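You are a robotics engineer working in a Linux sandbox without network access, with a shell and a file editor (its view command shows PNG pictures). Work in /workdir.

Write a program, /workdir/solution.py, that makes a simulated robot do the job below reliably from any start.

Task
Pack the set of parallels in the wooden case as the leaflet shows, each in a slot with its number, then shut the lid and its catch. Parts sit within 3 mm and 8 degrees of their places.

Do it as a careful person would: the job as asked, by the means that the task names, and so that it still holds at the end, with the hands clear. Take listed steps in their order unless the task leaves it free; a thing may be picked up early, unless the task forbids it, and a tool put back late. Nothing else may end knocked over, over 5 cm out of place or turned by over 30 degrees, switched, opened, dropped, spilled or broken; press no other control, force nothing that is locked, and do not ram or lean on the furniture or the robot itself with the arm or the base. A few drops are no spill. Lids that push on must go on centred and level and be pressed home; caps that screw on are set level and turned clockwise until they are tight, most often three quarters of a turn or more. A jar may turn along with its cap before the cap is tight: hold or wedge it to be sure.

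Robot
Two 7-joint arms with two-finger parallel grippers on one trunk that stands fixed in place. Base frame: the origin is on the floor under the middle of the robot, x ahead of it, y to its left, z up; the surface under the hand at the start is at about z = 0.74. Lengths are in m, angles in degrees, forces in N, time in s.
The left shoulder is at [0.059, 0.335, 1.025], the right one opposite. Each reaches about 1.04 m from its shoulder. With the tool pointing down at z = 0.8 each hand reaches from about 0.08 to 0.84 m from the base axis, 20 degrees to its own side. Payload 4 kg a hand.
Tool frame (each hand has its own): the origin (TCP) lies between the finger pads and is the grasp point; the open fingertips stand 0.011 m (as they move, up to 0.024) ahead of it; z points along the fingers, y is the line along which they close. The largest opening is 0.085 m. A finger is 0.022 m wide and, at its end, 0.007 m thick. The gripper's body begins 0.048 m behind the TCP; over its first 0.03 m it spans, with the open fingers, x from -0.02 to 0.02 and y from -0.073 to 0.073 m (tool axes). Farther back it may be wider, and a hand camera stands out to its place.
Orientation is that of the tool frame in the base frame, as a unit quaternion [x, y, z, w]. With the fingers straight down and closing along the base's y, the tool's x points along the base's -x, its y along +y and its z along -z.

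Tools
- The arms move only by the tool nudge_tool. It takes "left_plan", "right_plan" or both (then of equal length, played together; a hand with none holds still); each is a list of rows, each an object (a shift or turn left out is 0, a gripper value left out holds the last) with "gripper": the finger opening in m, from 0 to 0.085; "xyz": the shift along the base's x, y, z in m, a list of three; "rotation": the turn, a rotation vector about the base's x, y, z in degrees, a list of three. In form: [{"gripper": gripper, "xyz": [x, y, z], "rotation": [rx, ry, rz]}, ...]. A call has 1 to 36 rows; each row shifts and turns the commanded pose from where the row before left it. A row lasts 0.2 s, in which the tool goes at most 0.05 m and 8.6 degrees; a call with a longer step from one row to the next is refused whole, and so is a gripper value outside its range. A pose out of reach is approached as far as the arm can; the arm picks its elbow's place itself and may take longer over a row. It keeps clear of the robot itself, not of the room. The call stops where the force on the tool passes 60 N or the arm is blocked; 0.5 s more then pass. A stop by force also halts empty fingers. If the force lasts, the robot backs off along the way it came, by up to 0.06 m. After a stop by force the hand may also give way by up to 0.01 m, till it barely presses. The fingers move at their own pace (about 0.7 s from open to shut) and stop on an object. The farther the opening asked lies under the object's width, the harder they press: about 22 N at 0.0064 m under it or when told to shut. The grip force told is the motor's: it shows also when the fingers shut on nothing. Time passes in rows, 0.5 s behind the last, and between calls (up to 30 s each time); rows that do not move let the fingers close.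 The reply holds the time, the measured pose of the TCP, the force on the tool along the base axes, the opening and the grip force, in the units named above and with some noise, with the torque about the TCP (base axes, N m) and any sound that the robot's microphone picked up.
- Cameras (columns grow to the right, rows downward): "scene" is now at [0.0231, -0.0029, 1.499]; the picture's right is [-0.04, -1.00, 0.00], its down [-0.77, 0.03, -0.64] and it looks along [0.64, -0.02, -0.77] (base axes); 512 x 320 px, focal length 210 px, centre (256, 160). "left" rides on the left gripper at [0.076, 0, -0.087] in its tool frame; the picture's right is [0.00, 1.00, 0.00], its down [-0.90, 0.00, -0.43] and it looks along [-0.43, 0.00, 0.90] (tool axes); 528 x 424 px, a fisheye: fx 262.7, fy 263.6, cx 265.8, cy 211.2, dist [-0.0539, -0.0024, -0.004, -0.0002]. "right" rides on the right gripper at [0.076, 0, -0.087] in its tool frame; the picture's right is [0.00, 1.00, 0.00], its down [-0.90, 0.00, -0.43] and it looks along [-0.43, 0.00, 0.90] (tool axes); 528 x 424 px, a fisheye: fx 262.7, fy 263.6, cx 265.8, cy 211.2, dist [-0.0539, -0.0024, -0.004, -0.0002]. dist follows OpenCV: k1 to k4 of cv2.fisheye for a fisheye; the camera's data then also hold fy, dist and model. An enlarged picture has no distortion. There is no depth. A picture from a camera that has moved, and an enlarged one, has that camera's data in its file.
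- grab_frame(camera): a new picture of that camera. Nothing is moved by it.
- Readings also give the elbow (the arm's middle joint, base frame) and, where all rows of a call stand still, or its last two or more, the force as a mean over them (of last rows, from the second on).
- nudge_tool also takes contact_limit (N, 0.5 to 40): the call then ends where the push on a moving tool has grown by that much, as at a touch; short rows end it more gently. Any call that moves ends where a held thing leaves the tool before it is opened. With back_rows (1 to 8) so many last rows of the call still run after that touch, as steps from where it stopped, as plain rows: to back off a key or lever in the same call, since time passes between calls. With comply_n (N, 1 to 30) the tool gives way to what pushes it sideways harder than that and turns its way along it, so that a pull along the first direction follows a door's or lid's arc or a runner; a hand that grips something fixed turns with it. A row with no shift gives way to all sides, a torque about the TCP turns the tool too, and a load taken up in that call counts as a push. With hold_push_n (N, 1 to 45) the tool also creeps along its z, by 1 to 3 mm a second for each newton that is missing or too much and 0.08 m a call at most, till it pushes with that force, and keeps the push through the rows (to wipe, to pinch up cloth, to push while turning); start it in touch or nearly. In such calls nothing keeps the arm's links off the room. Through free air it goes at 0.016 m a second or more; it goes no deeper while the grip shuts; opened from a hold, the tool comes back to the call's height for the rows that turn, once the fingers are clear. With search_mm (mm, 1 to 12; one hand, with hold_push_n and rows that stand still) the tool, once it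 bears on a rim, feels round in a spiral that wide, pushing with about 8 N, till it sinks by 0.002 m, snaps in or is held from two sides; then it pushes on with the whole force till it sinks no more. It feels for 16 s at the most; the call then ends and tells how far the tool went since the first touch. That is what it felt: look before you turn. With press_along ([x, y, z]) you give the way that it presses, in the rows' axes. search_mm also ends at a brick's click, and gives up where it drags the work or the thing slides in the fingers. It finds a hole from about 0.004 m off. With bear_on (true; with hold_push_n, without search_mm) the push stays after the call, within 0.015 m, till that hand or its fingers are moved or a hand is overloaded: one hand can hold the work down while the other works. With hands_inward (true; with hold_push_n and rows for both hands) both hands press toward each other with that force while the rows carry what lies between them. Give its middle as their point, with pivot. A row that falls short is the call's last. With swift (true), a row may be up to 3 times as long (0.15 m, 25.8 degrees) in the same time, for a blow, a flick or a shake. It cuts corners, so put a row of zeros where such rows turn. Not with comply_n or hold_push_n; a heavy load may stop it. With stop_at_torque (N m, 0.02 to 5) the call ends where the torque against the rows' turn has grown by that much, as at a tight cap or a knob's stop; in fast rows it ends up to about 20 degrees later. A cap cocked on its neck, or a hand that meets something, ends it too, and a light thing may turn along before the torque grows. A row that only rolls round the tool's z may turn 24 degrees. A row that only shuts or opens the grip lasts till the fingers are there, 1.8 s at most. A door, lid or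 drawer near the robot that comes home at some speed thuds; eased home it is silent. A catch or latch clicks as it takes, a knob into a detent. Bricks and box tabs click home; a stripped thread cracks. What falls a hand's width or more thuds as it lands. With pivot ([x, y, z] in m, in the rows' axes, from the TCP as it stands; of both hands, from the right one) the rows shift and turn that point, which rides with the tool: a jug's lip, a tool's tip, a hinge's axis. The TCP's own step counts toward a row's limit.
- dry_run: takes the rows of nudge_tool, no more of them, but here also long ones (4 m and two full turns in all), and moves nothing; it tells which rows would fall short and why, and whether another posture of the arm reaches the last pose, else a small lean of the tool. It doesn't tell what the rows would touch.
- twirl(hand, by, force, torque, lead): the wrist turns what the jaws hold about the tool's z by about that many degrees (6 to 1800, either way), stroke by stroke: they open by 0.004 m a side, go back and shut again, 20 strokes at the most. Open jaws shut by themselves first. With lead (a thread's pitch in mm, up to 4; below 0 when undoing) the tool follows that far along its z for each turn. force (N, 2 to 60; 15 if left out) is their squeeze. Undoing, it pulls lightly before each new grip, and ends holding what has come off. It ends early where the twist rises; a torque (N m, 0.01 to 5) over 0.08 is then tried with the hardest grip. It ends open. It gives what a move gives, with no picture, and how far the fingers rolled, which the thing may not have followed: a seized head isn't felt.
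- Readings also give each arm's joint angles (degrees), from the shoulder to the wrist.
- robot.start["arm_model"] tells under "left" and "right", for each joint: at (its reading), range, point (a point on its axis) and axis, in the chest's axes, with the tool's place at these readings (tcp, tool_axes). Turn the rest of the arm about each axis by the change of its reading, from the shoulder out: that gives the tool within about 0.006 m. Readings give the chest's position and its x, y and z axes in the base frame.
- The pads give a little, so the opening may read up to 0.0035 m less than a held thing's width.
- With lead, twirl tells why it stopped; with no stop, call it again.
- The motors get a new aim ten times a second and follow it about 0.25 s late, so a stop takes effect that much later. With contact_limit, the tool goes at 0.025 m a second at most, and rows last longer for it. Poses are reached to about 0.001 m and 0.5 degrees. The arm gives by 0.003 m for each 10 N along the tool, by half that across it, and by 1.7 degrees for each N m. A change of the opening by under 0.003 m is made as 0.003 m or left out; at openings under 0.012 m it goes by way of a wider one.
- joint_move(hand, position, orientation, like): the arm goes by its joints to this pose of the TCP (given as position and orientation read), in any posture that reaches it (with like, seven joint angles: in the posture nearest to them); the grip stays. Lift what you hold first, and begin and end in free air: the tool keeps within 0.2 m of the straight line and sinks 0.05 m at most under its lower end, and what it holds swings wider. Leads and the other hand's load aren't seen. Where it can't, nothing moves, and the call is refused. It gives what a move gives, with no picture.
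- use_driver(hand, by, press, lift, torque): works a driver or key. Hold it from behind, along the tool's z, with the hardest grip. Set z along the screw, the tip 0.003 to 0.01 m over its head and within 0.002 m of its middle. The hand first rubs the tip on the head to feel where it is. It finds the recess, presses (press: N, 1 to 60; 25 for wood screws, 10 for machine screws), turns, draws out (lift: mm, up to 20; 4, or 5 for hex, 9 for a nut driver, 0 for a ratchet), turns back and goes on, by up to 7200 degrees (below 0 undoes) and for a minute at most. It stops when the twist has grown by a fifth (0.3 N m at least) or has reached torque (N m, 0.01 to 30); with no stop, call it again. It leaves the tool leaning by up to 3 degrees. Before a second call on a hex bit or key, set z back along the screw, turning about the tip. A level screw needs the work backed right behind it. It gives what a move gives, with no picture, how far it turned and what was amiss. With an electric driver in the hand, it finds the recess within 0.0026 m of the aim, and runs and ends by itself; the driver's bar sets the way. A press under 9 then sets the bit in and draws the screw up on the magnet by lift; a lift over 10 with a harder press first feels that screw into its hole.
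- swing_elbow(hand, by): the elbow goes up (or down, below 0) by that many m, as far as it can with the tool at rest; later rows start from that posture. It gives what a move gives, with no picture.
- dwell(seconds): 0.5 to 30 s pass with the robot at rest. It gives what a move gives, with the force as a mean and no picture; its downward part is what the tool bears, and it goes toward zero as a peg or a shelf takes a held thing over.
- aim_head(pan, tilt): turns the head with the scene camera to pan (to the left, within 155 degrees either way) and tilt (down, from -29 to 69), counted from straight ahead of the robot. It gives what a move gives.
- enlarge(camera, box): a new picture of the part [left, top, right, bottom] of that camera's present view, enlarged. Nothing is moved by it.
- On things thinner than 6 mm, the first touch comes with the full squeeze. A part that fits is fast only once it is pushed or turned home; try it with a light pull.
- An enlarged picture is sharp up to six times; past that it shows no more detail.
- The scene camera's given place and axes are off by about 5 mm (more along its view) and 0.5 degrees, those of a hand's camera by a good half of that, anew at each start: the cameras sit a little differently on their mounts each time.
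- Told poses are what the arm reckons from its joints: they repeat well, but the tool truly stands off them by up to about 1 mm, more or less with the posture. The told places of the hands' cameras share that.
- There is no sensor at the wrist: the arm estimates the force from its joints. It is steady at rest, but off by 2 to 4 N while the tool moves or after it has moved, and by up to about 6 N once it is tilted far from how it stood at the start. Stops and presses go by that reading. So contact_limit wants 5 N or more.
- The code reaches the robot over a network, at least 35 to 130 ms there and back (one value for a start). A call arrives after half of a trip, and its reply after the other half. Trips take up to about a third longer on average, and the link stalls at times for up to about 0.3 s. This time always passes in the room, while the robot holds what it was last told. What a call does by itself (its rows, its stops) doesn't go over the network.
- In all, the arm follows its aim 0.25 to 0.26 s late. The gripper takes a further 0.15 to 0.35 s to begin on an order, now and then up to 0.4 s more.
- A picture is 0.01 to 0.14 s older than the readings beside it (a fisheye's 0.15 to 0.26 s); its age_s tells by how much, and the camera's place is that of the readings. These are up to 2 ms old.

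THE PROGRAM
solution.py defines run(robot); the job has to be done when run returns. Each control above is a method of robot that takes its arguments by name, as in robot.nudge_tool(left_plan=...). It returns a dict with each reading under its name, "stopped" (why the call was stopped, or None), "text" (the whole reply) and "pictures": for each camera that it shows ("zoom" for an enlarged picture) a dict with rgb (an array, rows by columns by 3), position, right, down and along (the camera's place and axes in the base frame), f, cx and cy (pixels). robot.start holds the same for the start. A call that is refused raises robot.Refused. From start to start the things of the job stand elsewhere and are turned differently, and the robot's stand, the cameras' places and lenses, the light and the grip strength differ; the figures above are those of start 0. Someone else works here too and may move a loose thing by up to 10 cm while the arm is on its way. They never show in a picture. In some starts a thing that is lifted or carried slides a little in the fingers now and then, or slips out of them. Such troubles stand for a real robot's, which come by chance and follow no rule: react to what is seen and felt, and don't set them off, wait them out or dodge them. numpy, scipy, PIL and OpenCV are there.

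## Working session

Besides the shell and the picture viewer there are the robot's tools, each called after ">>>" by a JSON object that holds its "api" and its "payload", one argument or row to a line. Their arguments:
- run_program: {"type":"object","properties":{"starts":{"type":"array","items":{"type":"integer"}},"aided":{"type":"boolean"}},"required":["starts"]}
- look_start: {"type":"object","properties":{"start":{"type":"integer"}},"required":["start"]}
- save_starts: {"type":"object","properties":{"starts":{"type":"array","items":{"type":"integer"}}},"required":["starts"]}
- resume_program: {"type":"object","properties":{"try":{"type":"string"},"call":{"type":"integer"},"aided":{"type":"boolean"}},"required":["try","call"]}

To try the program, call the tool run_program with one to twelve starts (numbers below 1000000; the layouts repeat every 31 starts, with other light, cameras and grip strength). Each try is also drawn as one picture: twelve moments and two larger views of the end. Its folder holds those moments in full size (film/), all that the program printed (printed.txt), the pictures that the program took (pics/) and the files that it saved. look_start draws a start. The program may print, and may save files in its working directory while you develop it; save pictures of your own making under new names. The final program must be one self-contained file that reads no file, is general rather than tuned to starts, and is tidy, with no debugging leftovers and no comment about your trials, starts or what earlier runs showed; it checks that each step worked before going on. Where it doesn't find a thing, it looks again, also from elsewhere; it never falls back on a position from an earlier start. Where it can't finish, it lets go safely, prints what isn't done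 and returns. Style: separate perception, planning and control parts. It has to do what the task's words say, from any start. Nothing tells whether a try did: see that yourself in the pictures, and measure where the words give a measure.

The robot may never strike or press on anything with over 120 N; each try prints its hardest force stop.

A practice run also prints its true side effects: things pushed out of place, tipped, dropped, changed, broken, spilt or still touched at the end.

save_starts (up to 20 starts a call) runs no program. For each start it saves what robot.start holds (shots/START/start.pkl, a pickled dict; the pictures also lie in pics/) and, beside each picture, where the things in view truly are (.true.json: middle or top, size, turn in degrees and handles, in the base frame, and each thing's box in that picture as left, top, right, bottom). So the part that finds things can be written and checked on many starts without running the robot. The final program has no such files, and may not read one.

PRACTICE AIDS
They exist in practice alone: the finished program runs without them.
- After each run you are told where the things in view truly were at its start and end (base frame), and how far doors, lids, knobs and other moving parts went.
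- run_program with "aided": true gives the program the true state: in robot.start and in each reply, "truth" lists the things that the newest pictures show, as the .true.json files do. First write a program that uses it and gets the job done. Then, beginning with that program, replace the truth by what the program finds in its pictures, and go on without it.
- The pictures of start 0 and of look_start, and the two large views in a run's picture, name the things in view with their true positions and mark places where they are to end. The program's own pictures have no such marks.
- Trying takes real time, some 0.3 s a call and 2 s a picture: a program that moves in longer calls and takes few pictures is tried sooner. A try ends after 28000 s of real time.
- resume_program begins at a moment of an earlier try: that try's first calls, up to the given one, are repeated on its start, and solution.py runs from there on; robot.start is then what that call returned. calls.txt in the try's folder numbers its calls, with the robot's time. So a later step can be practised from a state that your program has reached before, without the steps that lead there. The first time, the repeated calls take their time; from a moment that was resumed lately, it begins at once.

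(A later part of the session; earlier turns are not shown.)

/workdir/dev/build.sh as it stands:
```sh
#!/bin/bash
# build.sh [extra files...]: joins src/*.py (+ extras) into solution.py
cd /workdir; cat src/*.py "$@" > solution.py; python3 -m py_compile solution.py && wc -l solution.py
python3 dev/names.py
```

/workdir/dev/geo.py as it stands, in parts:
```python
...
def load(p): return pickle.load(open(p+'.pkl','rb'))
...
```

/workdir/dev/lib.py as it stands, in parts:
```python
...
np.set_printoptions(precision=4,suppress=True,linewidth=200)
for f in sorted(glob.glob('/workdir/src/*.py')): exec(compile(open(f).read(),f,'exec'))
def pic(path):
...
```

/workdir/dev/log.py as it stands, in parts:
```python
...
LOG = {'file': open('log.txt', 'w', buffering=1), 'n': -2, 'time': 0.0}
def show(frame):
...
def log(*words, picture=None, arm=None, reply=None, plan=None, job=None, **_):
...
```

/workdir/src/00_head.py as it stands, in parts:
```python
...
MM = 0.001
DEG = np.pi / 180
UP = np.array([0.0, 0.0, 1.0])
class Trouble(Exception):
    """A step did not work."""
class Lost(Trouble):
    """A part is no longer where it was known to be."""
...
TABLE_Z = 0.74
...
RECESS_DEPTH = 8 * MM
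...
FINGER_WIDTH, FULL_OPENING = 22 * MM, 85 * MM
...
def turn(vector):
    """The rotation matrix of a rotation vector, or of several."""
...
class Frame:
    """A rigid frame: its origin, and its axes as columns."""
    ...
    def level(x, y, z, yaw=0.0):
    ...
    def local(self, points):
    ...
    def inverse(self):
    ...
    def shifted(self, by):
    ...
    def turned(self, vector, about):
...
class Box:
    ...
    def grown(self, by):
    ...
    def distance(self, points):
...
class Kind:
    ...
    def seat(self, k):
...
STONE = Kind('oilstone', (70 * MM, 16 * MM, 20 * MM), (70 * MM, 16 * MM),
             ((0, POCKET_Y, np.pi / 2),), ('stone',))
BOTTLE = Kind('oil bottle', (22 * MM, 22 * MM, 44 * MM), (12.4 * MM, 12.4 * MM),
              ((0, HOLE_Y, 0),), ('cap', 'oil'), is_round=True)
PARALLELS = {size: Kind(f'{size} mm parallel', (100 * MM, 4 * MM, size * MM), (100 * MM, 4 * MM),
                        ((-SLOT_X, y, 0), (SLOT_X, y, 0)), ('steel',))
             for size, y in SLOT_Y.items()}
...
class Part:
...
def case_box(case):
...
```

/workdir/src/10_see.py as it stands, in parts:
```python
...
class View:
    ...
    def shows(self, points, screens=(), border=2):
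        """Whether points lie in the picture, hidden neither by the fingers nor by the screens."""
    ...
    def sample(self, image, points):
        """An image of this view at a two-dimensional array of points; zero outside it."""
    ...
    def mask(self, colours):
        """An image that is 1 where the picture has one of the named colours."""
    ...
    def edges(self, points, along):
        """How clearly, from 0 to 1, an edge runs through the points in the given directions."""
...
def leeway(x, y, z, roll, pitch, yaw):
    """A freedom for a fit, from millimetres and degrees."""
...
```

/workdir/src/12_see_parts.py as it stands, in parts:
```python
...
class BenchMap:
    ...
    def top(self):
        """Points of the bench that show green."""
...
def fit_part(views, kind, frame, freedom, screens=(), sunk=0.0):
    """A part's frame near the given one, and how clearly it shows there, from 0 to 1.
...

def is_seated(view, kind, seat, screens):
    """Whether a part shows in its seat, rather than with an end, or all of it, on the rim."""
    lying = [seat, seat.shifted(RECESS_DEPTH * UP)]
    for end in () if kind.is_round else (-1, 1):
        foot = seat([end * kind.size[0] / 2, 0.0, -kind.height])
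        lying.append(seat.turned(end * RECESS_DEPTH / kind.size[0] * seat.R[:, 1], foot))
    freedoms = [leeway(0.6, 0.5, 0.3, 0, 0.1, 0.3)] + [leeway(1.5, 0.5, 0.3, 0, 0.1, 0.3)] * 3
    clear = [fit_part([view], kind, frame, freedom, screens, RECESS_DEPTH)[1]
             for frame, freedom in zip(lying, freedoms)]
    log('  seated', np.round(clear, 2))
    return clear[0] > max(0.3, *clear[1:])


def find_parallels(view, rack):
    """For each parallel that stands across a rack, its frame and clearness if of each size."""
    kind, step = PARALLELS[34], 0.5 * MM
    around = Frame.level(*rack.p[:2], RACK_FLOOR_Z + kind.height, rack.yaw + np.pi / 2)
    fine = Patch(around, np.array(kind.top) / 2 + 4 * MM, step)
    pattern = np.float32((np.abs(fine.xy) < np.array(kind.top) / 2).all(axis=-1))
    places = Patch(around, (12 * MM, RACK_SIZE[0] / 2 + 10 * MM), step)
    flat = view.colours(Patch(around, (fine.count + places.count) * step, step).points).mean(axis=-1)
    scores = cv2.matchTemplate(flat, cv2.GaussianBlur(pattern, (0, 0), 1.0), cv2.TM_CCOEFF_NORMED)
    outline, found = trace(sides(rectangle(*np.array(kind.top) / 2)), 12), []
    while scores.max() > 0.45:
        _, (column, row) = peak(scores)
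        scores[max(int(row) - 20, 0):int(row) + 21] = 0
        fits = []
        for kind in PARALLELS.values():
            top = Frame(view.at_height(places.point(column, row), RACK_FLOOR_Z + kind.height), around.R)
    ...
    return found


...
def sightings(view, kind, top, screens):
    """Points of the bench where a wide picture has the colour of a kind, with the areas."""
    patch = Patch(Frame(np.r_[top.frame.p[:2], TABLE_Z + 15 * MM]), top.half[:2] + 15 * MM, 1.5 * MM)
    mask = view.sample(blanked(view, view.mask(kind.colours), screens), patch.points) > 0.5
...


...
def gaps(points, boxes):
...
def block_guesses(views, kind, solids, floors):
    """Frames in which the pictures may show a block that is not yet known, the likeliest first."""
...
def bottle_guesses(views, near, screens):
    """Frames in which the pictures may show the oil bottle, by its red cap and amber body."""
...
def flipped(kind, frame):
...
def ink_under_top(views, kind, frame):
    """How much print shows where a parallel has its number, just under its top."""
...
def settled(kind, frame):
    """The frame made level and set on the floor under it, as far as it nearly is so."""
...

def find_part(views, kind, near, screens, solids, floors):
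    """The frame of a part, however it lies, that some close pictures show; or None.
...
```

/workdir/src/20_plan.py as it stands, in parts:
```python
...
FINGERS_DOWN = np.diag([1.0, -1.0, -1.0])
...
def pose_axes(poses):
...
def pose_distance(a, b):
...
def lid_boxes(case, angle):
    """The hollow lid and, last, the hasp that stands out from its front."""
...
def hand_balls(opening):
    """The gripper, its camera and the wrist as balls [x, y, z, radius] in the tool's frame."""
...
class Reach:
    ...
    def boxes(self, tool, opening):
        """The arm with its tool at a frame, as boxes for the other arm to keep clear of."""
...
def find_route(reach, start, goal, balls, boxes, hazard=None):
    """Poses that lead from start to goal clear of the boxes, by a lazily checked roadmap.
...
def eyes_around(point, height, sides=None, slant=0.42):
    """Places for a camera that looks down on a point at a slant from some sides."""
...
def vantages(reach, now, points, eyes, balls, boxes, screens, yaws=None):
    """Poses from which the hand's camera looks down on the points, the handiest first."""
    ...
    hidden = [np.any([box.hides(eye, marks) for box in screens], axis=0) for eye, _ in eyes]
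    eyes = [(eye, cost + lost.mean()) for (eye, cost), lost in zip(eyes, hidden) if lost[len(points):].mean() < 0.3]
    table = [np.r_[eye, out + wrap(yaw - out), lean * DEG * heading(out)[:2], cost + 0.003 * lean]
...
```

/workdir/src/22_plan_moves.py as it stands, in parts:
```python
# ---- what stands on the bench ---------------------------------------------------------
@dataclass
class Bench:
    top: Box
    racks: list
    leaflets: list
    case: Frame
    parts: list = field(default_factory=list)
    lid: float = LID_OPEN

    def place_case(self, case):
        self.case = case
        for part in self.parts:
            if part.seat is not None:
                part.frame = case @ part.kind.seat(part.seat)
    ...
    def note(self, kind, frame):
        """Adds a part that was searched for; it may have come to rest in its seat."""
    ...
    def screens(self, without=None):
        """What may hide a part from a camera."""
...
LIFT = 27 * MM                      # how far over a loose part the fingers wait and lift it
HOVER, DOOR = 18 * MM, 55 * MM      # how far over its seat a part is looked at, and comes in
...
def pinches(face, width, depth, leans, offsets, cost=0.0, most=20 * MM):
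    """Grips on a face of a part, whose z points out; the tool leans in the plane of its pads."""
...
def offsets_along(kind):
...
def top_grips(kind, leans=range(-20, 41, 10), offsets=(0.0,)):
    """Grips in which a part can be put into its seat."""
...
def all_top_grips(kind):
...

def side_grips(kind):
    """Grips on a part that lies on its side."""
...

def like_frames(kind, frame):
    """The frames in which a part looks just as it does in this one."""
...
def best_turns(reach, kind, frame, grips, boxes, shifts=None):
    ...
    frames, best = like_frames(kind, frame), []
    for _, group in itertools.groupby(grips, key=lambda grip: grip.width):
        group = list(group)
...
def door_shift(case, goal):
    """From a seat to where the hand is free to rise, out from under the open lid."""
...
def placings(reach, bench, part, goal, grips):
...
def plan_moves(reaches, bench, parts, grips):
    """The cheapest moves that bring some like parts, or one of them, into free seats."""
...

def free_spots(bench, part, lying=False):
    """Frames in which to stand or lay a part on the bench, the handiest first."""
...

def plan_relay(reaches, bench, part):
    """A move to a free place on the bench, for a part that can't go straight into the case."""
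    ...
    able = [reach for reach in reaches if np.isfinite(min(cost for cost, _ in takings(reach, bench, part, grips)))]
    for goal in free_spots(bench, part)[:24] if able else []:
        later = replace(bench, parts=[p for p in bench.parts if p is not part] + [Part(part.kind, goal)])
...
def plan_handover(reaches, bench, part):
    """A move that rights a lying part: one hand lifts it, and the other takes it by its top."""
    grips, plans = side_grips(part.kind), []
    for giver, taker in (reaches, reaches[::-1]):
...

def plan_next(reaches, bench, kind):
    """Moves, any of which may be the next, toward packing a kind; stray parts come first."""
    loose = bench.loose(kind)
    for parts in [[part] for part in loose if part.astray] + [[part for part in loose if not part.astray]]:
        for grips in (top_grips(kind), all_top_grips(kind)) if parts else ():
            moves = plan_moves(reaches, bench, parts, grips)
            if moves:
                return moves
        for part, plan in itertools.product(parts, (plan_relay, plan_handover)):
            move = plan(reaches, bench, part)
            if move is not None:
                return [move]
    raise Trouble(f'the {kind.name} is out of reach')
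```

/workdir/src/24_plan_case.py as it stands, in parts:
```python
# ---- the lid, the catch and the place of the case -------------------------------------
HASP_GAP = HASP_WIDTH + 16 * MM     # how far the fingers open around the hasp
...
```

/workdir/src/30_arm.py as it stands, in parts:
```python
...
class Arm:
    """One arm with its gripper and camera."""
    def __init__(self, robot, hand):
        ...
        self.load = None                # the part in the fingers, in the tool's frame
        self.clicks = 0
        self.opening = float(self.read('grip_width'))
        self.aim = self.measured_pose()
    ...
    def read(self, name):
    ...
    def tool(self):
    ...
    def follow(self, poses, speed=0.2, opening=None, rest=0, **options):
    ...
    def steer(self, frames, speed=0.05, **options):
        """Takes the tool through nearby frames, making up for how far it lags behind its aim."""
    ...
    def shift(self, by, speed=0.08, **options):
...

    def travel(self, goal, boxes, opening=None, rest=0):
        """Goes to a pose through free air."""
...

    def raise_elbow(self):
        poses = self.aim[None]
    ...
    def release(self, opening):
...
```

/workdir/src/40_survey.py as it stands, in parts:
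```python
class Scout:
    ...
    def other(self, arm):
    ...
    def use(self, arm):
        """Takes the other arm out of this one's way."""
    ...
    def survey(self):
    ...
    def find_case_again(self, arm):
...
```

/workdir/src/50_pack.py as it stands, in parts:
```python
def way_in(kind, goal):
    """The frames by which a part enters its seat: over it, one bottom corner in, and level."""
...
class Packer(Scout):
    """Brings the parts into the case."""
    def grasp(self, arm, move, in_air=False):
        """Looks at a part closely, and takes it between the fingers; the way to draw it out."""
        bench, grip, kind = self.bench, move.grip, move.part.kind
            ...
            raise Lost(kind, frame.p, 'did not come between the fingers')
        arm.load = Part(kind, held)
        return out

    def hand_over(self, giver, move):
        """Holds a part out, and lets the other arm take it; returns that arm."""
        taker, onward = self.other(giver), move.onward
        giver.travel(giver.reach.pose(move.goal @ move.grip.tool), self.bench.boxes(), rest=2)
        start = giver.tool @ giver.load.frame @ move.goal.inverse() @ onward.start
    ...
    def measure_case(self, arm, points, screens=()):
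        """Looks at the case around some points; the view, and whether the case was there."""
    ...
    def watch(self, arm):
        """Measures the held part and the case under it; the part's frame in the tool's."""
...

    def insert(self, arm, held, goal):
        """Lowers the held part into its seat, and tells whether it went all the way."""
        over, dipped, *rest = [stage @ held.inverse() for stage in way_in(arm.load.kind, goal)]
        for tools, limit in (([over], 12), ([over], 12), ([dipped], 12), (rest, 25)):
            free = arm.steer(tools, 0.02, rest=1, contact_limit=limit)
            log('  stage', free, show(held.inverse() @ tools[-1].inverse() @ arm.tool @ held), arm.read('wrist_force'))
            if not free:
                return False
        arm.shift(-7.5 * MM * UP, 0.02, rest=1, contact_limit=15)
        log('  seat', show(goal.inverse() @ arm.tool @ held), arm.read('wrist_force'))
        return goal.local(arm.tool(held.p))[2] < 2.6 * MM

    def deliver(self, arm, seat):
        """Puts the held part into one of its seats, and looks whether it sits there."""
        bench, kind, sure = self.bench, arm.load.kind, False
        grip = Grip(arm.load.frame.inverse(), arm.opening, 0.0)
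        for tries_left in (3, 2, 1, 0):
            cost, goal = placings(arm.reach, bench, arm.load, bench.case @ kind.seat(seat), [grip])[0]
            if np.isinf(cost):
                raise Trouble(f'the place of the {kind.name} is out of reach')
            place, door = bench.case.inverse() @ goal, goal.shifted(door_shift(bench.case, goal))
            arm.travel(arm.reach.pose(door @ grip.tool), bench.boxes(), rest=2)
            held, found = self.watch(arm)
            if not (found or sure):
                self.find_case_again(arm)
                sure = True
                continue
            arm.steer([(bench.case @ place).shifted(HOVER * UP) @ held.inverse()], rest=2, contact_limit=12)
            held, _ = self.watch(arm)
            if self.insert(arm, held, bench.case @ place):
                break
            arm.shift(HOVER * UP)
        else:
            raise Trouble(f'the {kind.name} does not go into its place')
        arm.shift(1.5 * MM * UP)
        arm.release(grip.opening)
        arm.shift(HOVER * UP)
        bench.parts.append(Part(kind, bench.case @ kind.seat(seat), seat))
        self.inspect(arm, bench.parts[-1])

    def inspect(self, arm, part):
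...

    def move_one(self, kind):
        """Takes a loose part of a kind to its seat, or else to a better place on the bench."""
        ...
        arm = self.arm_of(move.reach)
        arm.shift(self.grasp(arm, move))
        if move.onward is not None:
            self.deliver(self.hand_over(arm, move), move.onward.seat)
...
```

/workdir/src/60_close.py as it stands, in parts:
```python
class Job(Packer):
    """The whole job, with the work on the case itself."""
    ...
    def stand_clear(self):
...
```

View /workdir/pics/a.png

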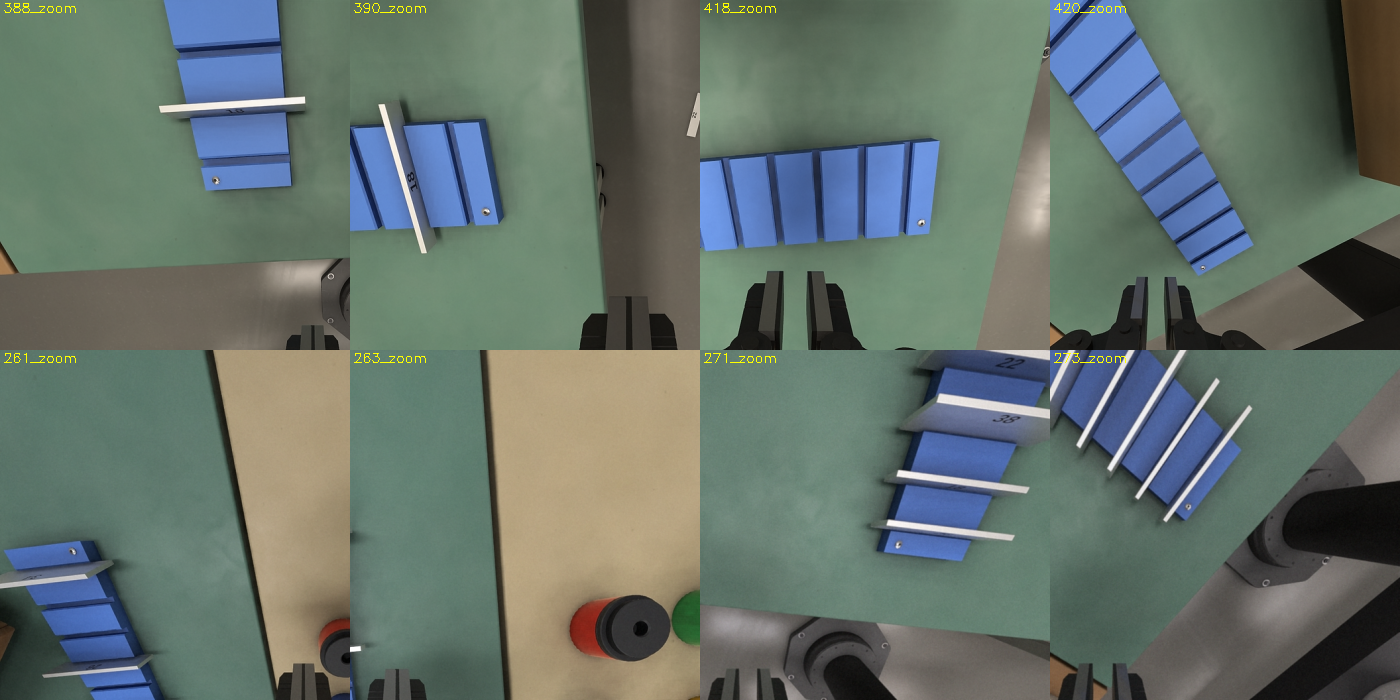

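```bash
cd /workdir && python3 - <<'E'
def sub(p,old,new,n=1):
    p='/workdir/src/'+p; s=open(p).read(); assert s.count(old)>=1,(p,old); open(p,'w').write(s.replace(old,new,n))
def cut(p,start,end,new):
    p='/workdir/src/'+p; s=open(p).read(); a=s.index(start); b=s.index(end,a) if end else len(s); open(p,'w').write(s[:a]+new+s[b:])
open('/workdir/dev/ed.py','w').write('''def sub(p,old,new,n=1):
    p='/workdir/src/'+p; s=open(p).read(); assert s.count(old)>=1,(p,old); open(p,'w').write(s.replace(old,new,n))
def cut(p,start,end,new):
    p='/workdir/src/'+p; s=open(p).read(); a=s.index(start); b=s.index(end,a) if end else len(s); open(p,'w').write(s[:a]+new+s[b:])
''')
# ---- perception
cut('12_see_parts.py','def is_seated','def find_parallels','''def find_at_seat(view, kind, seat, screens):
    """The seat if a part shows in it; its frame if it rests on the rim; None if it is not there."""
    lying = [(seat, 0.6), (seat.shifted(RECESS_DEPTH * UP), 1.5)]
    for end in () if kind.is_round else (-1, 1):
        foot = seat([end * kind.size[0] / 2, 0.0, -kind.height])
        tilted = seat.turned(end * RECESS_DEPTH / kind.size[0] * seat.R[:, 1], foot)
        lying.append((tilted.shifted(-end * 3 * MM * seat.R[:, 0]), 2.0))
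    fits = [fit_part([view], kind, frame, leeway(along, 0.7, 0.3, 0, 0.1, 0.3), screens, RECESS_DEPTH)
            for frame, along in lying]
    log('  seated', np.round([fit[1] for fit in fits], 2), show(seat.inverse() @ fits[0][0]))
    frame, clear = max([(seat, fits[0][1])] + fits[1:], key=lambda fit: fit[1])
    return frame if clear > 0.3 else None


''')
sub('12_see_parts.py',"TABLE_Z + 15 * MM]), top.half[:2] + 15 * MM","TABLE_Z + 10 * MM]), top.half[:2] - 15 * MM")
cut('12_see_parts.py','def find_part(',None,'''def colour_share(views, kind, frame, screens):
    """How much of a block's uppermost face the pictures show, and in the block's colour."""
    half, axis = np.array(kind.size) / 2, np.abs(frame.R[2]).argmax()
    out = np.eye(3)[axis]
    face = Box(kind.box(frame).frame @ Frame(np.sign(frame.R[2, axis]) * half * out), (half - MM) * (1 - out))
    points = face.points(4 * MM)[None]
    return np.mean([view.sample(view.mask(kind.colours), points) * view.shows(points, screens) for view in views])


def find_part(views, kind, near, screens, solids, floors):
    """The frame of a part, however it lies, that some close pictures show; or None.

    The solids are all that is known to be there; the floors are the same less their recesses.
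    """
    if kind.is_round:
        fits = [fit_part(views, kind, guess, leeway(2, 2, 3, 6, 6, 6), screens)
                for guess in bottle_guesses(views, near, screens)]
    else:
        fits = [fit_part(views, kind, guess, leeway(2, 0.6, 0.6, 2, 0.7, 0.5), screens)
                for guess in block_guesses(views, kind, solids, floors)]
        log('  colour', [round(float(colour_share(views, kind, f, screens)), 2) for f, c in fits])
        fits = [fit for fit in fits if colour_share(views, kind, fit[0], screens) > 0.25]
    log('  find', [(round(float(c), 2), f.p.round(3).tolist()) for f, c in fits])
    frame, clear = max(fits, key=lambda fit: fit[1], default=(None, 0.0))
    if clear < 0.33:
        return None
    if not kind.is_round:
        ways, lying = (frame, flipped(kind, frame)), kind is not STONE and abs(frame.R[2, 2]) < 0.95
        frame = max(ways, key=lambda way: ink_under_top(views, kind, way) if lying else way.R[2, 2])
    return settled(kind, frame)


''')
# ---- planning
sub('20_plan.py',"if lost[len(points):].mean() < 0.3]","if lost[len(points):].mean() < 0.55]")
cut('22_plan_moves.py','@dataclass\nclass Grip','@dataclass\nclass Move','''@dataclass
class Grip:
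    tool: Frame                     # in the part's frame
    width: float
    cost: float = 0.0
    play: float = 12 * MM           # how much wider than the part the fingers open

    @property
    def opening(self):
        return min(self.width + min(self.play, 1.5 * self.width), FULL_OPENING)


''')
cut('22_plan_moves.py','def side_grips','def like_frames','''def side_grips(part):
    """Grips on a part that lies on its side, or nearly; its frame is taken with y upward."""
    kind, (_, thickness, height) = part.kind, part.kind.size
    if kind.is_round:
        face = Frame(np.array([0, 5 * MM, 11 * MM - height]), np.eye(3)[:, [2, 0, 1]])
        ways = [(face, thickness, 14 * MM, 0.0)]
    else:
        middle, ways = Frame(-height / 2 * UP, turn([-np.pi / 2, 0.0, 0.0])), []
        slope = np.arctan2(part.frame.R[2, 2], abs(part.frame.R[2, 1]))
        for roll in {0.0, slope if abs(slope) < 38 * DEG else 0.0}:
            across, deep = np.abs(turn([roll, 0.0, 0.0])[1:, 1:]) @ [height, thickness]
            face = middle @ Frame(np.zeros(3), turn([roll, 0.0, 0.0])) @ Frame(deep / 2 * UP)
            ways += [(face, across, deep + more * MM, abs(roll) + 0.5 * (more < 0)) for more in (4, -0.3)]
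    leans = (0, -10, 10, 20) if thickness < 5 * MM else (0, -15, 15, 30)
    grips = [grip for face, width, depth, cost in ways for yaw in (0, np.pi) for grip in
             pinches(face @ Frame.level(0, 0, 0, yaw), width, depth, leans, offsets_along(kind), cost, 35 * MM)]
    return grips + [replace(grip, play=5 * MM, cost=grip.cost + 1) for grip in grips]


''')
sub('22_plan_moves.py',"key=lambda grip: grip.width):","key=lambda grip: grip.opening):")
sub('22_plan_moves.py',"grips, plans = side_grips(part.kind), []","grips, plans = side_grips(part), []")
cut('22_plan_moves.py','def free_spots','def plan_relay','''def free_spots(bench, kind, frame):
    """Frames in which to put a part down on the bench, tilted like a given one; the handiest first."""
    spots = np.array([[x, y, TABLE_Z + 10 * MM]
                      for x in np.arange(0.42, 0.8, 0.04) for y in np.arange(-0.48, 0.49, 0.04)])
    spots = spots[(bench.top.distance(spots) < -70 * MM) & (gaps(spots, bench.boxes()[1:]) > 65 * MM)]
    spots = sorted(spots, key=lambda p: np.linalg.norm(p - frame.p) + 2 * abs(p[0] - 0.55))
    box = kind.box(Frame(np.zeros(3), frame.R))
    rest = Frame(-np.r_[box.frame.p[:2], box.points()[:, 2].min()], frame.R)
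    return [Frame.level(*spot[:2], TABLE_Z, yaw * DEG) @ rest for spot in spots for yaw in (0, 90, 180, 270)]


''')
sub('22_plan_moves.py',"free_spots(bench, part)[:24]","free_spots(bench, part.kind, Frame(part.frame.p))[:24]")
cut('22_plan_moves.py','def plan_next','# ---- the lid' if False else None,'''def plan_next(reaches, bench, kind):
    """Moves, any of which may be the next, toward packing a kind; stray parts come first."""
    loose = bench.loose(kind)
    for parts in [[part] for part in loose if part.astray] + [[part for part in loose if not part.astray]]:
        upright = [part for part in parts if part.frame.R[2, 2] > np.cos(55 * DEG)]
        for grips in (top_grips(kind), all_top_grips(kind)) if upright else ():
            moves = plan_moves(reaches, bench, upright, grips)
            if moves:
                return moves
        for part in parts:
            move = (part in upright and plan_relay(reaches, bench, part)) or plan_handover(reaches, bench, part)
            if move is not None:
                return [move]
    raise Trouble(f'the {kind.name} is out of reach')


''')
# ---- control
cut('30_arm.py','    def travel','    def raise_elbow','''    def travel(self, goal, boxes, opening=None, rest=0, hazard=None):
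        """Goes to a pose through free air, first drawing out what it has just taken."""
        start, self.way_out = self.aim + np.r_[self.way_out, 0, 0, 0], np.zeros(3)
        balls = self.balls() if opening is None else np.vstack([self.balls(), hand_balls(opening)])
        route = find_route(self.reach, start, goal, balls, boxes, hazard)
        if pose_distance(self.aim, start) > 0:
            self.follow([start], 0.08)
        self.raise_elbow()
        if not self.follow(route, 0.2 if self.load is None else 0.15, opening, rest):
            raise Trouble(f'the {self.hand} arm was stopped on its way')
        self.raise_elbow()

''')
sub('30_arm.py',"        self.clicks = 0\n","        self.way_out = np.zeros(3)      # the shift that frees it from where it was taken\n        self.clicks = 0\n")
sub('50_pack.py',"and takes it between the fingers; the way to draw it out.","and takes it between the fingers.")
sub('50_pack.py',"""        arm.load = Part(kind, held)
        return out
""","""        arm.load = Part(kind, held)
        return out

    def carry(self, arm, tool, rest=2):
        \"\"\"Takes the tool with its load to a frame, low over the bench and away from its edges.\"\"\"
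        arm.travel(arm.reach.pose(tool), self.bench.boxes(), rest=rest, hazard=self.bench.hazard)
""")
sub('50_pack.py',"and takes it between the fingers.","and takes it between the fingers; the way to draw it out.")
sub('50_pack.py',"giver.travel(giver.reach.pose(move.goal @ move.grip.tool), self.bench.boxes(), rest=2)","self.carry(giver, move.goal @ move.grip.tool)")
sub('50_pack.py',"        arm.shift(self.grasp(arm, move))\n","        arm.way_out = self.grasp(arm, move)\n")
cut('50_pack.py','    def insert','    def move_one','''    def insert(self, arm, held, goal):
        """Lowers the held part into its seat, and tells whether it went all the way."""
        over, *rest = [stage @ held.inverse() for stage in way_in(arm.load.kind, goal)]
        for tools, limit in (([over], 12), ([over], 12), (rest, 20)):
            free = arm.steer(tools, 0.02, rest=1, contact_limit=limit)
            log('  stage', free, show(held.inverse() @ tools[-1].inverse() @ arm.tool @ held), arm.read('wrist_force'))
            if not free:
                arm.shift(HOVER * UP)
                raise Trouble(f'the {arm.load.kind.name} met something over its place')
        arm.shift(-7.5 * MM * UP, 0.02, rest=1, contact_limit=15)
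        log('  seat', show(goal.inverse() @ arm.tool @ held), arm.read('wrist_force'))
        return goal.local(arm.tool(held.p))[2] < 2.6 * MM

    def hold_at_door(self, arm, seat):
        """Brings the held part near a seat and measures both; the seat's frame in the case's."""
        bench, kind, grip = self.bench, arm.load.kind, Grip(arm.load.frame.inverse(), arm.opening)
        for _ in range(3):
            cost, goal = placings(arm.reach, bench, arm.load, bench.case @ kind.seat(seat), [grip])[0]
            if np.isinf(cost):
                raise Trouble(f'the place of the {kind.name} is out of reach')
            place = bench.case.inverse() @ goal
            self.carry(arm, goal.shifted(door_shift(bench.case, goal)) @ grip.tool)
            held, found = self.watch(arm)
            if found:
                return place, held
            self.find_case_again(self.other(arm))
            self.use(arm)
        raise Trouble(f'the place of the {kind.name} could not be seen')

    def deliver(self, arm, seat):
        """Puts the held part into one of its seats, and looks whether it sits there.

        A block that has one end on the rim stands safely there, and is later taken anew.
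        """
        bench, kind, grip = self.bench, arm.load.kind, Grip(arm.load.frame.inverse(), arm.opening)
        place, held = self.hold_at_door(arm, seat)
        for _ in range(3):
            arm.steer([(bench.case @ place).shifted(HOVER * UP) @ held.inverse()], rest=2, contact_limit=12)
            held, _ = self.watch(arm)
            if self.insert(arm, held, bench.case @ place) or not kind.is_round:
                break
            arm.shift(10 * MM * UP)
        else:
            raise Trouble(f'the {kind.name} does not go into its place')
        arm.shift(1.5 * MM * UP)
        log(probe='held')
        arm.release(grip.opening)
        log(probe='open')
        arm.shift(25 * MM * UP)
        log(probe='up')
        bench.parts.append(Part(kind, bench.case @ kind.seat(seat), seat))
        self.inspect(arm, bench.parts[-1])

    def inspect(self, arm, part):
        """Makes sure, by a look from the side, that a packed part sits in its seat."""
        bench, kind, frame = self.bench, part.kind, None
        for side in (1, -1), (-1, 1):
            points = part.box().grown(6 * MM).points()
            eyes = eyes_around(part.frame.p, 0.15, np.outer(side, part.frame.R[:, 1]))
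            for pose in vantages(arm.reach, arm.aim, points, eyes, arm.balls(), bench.boxes(), bench.lid_boxes()):
                arm.travel(pose, bench.boxes(), rest=2)
                view, found = self.measure_case(arm, points)
                frame = find_at_seat(view, kind, part.frame, bench.screens(without=part)) if found else None
                if frame is part.frame:
                    return
                if not found:
                    self.find_case_again(arm)
                break
        bench.parts.remove(part)
        if frame is None:
            raise Lost(kind, part.frame.p, 'is not in its place')
        bench.parts.append(Part(kind, frame, astray=True))
        raise Trouble(f'the {kind.name} rests on the rim of its place')

    def set_down(self, arm, goals):
        """Puts the held part on the bench, at the first of some frames that the arm reaches."""
        bench, kind, grip = self.bench, arm.load.kind, Grip(arm.load.frame.inverse(), arm.opening)
        for goal in goals:
            cost, goal = placings(arm.reach, bench, arm.load, goal, [grip])[0]
            if np.isfinite(cost):
                self.carry(self.use(arm), goal.shifted(LIFT * UP) @ grip.tool, rest=0)
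                arm.steer([goal.shifted(-MM * UP) @ grip.tool], rest=1, contact_limit=8)
                arm.release(grip.opening)
                arm.shift(LIFT * UP)
                if goal.R[2, 2] < 0.999:
                    raise Lost(kind, goal.p, 'was laid down')
                return bench.note(kind, goal)
        raise Trouble(f'there is no place to put the {kind.name} down')

    def empty_hands(self):
        """Stands what a hand holds by its top on the bench, and lays anything else there."""
        for arm in self.arms:
            if arm.load is not None:
                held = arm.load.frame
                frame = Frame(arm.tool.p, np.eye(3) if abs(held.R[1, 2]) < 0.3 else FINGERS_DOWN @ held.R)
                self.set_down(arm, free_spots(self.bench, arm.load.kind, frame))

''')
E
dev/build.sh dev/log.py; cat /tmp/t23.py | head -50
```

```text
2281 solution.py
ATTR? arm shape 996
exec(open('/workdir/dev/sim.py').read())
rng=np.random.default_rng(int(sys.argv[1]))
for i in range(12):
    s=int(rng.integers(31)); b=bench_of(s)
    b.place_case(b.case.shifted(np.array([min(0,0.66-b.case.p[0]),0,0])))
    kind=[PARALLELS[46],PARALLELS[22],BOTTLE,STONE][i%4]
    b.parts=[p for p in b.parts if p.kind is not kind]
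    while True:
        f=Frame.level(rng.uniform(.45,.75),rng.uniform(-.3,.3),TABLE_Z if i<8 else INSERT_Z,rng.uniform(0,7))@Frame(kind.size[1]/2*UP,turn([np.pi/2,0,0]))
        if gaps(kind.box(f).points(0.01),b.boxes()[1:]).min()>-1e-6 and (i<8 or np.abs(b.case.local(kind.box(f).points())[:,:2]/CASE_HALF).max()<1): break
    b.note(kind,f); t=time.time()
    try:
        m=plan_next(REACHES,b,kind)[0]; o=m.onward
        print(s,kind.name,f.p.round(2),m.reach.shoulder[1],round(m.cost,1),np.round(show(m.grip.tool)[:3]),m.goal.p.round(2),round(m.goal.yaw/DEG),o and (round(o.cost,1),show(o.grip.tool)[:3]),round(time.time()-t,1))
    except Trouble as e: print(s,kind.name,f.p.round(2),e,round(gaps(kind.box(f).points(0.01),b.boxes(without=b.parts[-1])[1:]).min(),3),round(time.time()-t,1))
```

```bash
cd /workdir && cat > dev/drops.py <<'E'


# ---- practice harness: lets parts fall at random moments of their carries ----
DROP = {'p': 0.5, 'rows': None, 'rng': None, 'probes': 0, 'kinds': None}


class Proxy:
    def __init__(self, robot):
        self._r, self.truth = robot, []
        self.start, self.Refused = robot.start, robot.Refused

    def __getattr__(self, name):
        def call(**k):
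            r = getattr(self._r, name)(**k)
            if r.get('pictures') and r.get('truth'):
                self.truth = r['truth'] if isinstance(r['truth'], list) else r['truth']['things']
            return r
        return call


def truth_of(kind):
    ts = [t for t in LOG['robot'].truth if abs(sorted(t['size'])[1] - sorted(kind.size)[1]) < 0.0015 and abs(max(t['size']) - max(kind.size)) < 0.004]
    return [(t['centre'], t['yaw'], t['tilt']) for t in ts]


_log = log
def log(*words, probe=None, **k):
    if probe and DROP['probes'] > 0:
        DROP['probes'] -= 1
        job = LOG['job']; arm = min(job.arms, key=lambda a: a.aim[2])
        LOG['robot'].grab_frame(camera=arm.hand); LOG['n'] += 1
        words = ('  probe', probe, arm.read('grip_width'), [(round(t['size'][2] * 1000), t['tilt']) for t in LOG['robot'].truth if 'parallel' in t['name'] and case_box(job.bench.case).distance(np.array(t['centre'])) < 0.03])
    if words and words[0] == 'FOUND':
        kind = next(k for k in (STONE, BOTTLE, *PARALLELS.values()) if k.name == words[1])
        words += ('TRUE', truth_of(kind))
    _log(*words, **k)


_carry = Packer.carry
def carry(self, arm, tool, rest=2):
    rng = DROP['rng']
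    if arm.way_out.any() and DROP['armed'] and rng.random() < DROP['p']:
        DROP['share'] = -1 if rng.random() < 0.22 else rng.random()
    DROP['armed'] = False
    try:
        _carry(self, arm, tool, rest)
    finally:
        DROP['share'] = None
Packer.carry = carry

_grasp = Packer.grasp
def grasp(self, arm, move, in_air=False):
    DROP['armed'] = not move.part.astray or move.part.kind in (STONE, BOTTLE) and move.part.kind not in DROP['done']
    DROP['done'].append(move.part.kind)
    if move.part.astray: log('  astray', 'onward' if move.onward else 'seat' if move.seat is not None else 'relay', in_air, 'width', round(move.grip.width / MM, 1), 'play', move.grip.play, 'tool z', (move.start @ move.grip.tool).R[:, 2].round(2))
    return _grasp(self, arm, move, in_air)
Packer.grasp = grasp

_play = Arm.play
def play(self, poses, opening=None, **options):
    share = DROP.get('share')
    if share is None or self.load is None or (share >= 0 and len(poses) < 6):
        return _play(self, poses, opening, **options)
    DROP['share'] = None
    k = 0 if share < 0 else int(share * (len(poses) - 3))
    poses = np.vstack([poses, poses[-1:], poses[-1:]])[:k + 4]
    if k > 28:
        _play(self, poses[:k - 28]); poses = poses[k - 28:]; k = 28
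    part = np.vstack([self.aim, poses]); axes = Rotation.from_matrix(pose_axes(part))
    rows = [{'xyz': a.tolist(), 'rotation': b.tolist()} for a, b in zip(np.diff(part[:, :3], axis=0), (axes[1:] * axes[:-1].inv()).as_rotvec(degrees=True))]
    rows[k]['gripper'] = min(self.opening + 0.008, 0.085)
    self.reading = self.robot.nudge_tool(**{f'{self.hand}_plan': rows}); self.aim = part[-1]
    log(reply=self.reading, arm=self)
    kind, self.load, self.opening = self.load.kind, None, rows[k]['gripper']
    log('DROP', kind.name, round(share, 2), self.tool.p.round(3), 'case', LOG['job'].bench.case.local(self.tool.p).round(3))
    raise Lost(kind, self.tool.p, 'was let fall')
Arm.play = play


def run(robot):
    LOG['robot'] = robot = Proxy(robot)
    DROP.update(rng=np.random.default_rng(int(abs(robot.start['left_position'][0]) * 1e4) + SEED), done=[], armed=False, probes=PROBES)
    job = Job(robot)
    log(job=job)
    globals()['print'] = lambda *a, **k: __builtins__['print'](*a, **k) if 'file' in k else None
    job.survey()
    for name, step in [('tools', job.pack_tools)] + [(kind.name, partial(job.pack, kind)) for kind in PARALLELS.values()]:
        try:
            step()
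        except (Trouble, robot.Refused) as trouble:
            log('FAILED', name, trouble)
            for arm in job.arms:
                if arm.load is not None: arm.release(0.06)
        if LOG['time'] > LIMIT: break
    job.stand_clear()
E
echo "
SEED, PROBES, LIMIT = 1, 15, 900" > dev/cfg.py; dev/build.sh dev/log.py dev/drops.py dev/cfg.py; export OMP_NUM_THREADS=1; python3 /tmp/t23.py 1
cat > dev/rec.sh <<'E'
#!/bin/bash
# rec.sh RUN [width]: the recovery lines of the logs
for d in /workdir/runs/$1*; do echo "== ${d##*/}"; grep "DROP\|FOUND\|TROUBLE\|FAILED\|astray\|!!\|PUSH\|STOPPED" $d/log.txt | grep -v "was let fall" | sed 's/ mm parallel//; s/array//g; s/  */ /g' | awk '$1>'${3:-125} | uniq -f2 | cut -c1-${2:-200}; done
E
chmod +x dev/rec.sh
```

```text
2378 solution.py
UNDEFINED __builtins__ 2366
ATTR? arm shape 996
14 46 mm parallel [ 0.49 -0.06  0.74] the 46 mm parallel is out of reach 0.012 0.2
15 22 mm parallel [0.45 0.09 0.74] the 22 mm parallel is out of reach 0.012 0.2
12 oil bottle [ 0.53 -0.17  0.75] -0.335 2.7 [  0.  15. -33.] [ 0.44 -0.2   0.84] 180 (np.float64(0.2), [0.0, 0.0, 11.99]) 0.9
25 oilstone [0.59 0.24 0.75] 0.335 5.3 [ -5.  18. -10.] [0.44 0.2  0.84] -60 (np.float64(1.5), [0.0, 0.0, 5.6]) 0.5
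17 46 mm parallel [0.46 0.1  0.74] -0.335 3.1 [-20.  21. -23.] [ 0.44 -0.1   0.84] 180 (np.float64(1.0), [-16.0, 0.0, 11.93]) 2.6
18 22 mm parallel [ 0.66 -0.19  0.74] the 22 mm parallel is out of reach 0.016 0.3
15 oil bottle [ 0.53 -0.05  0.75] the oil bottle is out of reach 0.001 0.1
0 oilstone [0.64 0.19 0.75] 0.335 3.1 [  0.  16. -10.] [0.44 0.2  0.84] -60 (np.float64(1.1), [0.0, 0.0, 5.6]) 1.0
29 46 mm parallel [ 0.64 -0.08  0.77] 0.335 2.9 [-20.  21. -23.] [0.6  0.2  0.84] 0 (np.float64(1.0), [16.0, 0.0, 11.93]) 2.0
16 22 mm parallel [ 0.62 -0.07  0.77] 0.335 3.3 [ -4.  24. -11.] [ 0.52 -0.1   0.84] -30 (np.float64(1.5), [32.0, 0.0, 11.43]) 3.0
17 oil bottle [0.71 0.14 0.78] 0.335 2.1 [ -0.  17. -27.] [ 0.52 -0.1   0.84] 0 (np.float64(0.8), [-8.2, 0.0, 14.3]) 1.0
18 oilstone [0.68 0.02 0.78] -0.335 3.2 [  6.  18. -10.] [0.44 0.1  0.84] 180 (np.float64(1.1), [0.0, 0.0, 5.6]) 2.4
```

```bash
cd /workdir && sed -i "s/__builtins__\['print'\]/__import__('builtins').print/" dev/drops.py && dev/build.sh dev/log.py dev/drops.py dev/cfg.py
```

```text
2378 solution.py
ATTR? arm shape 996
```

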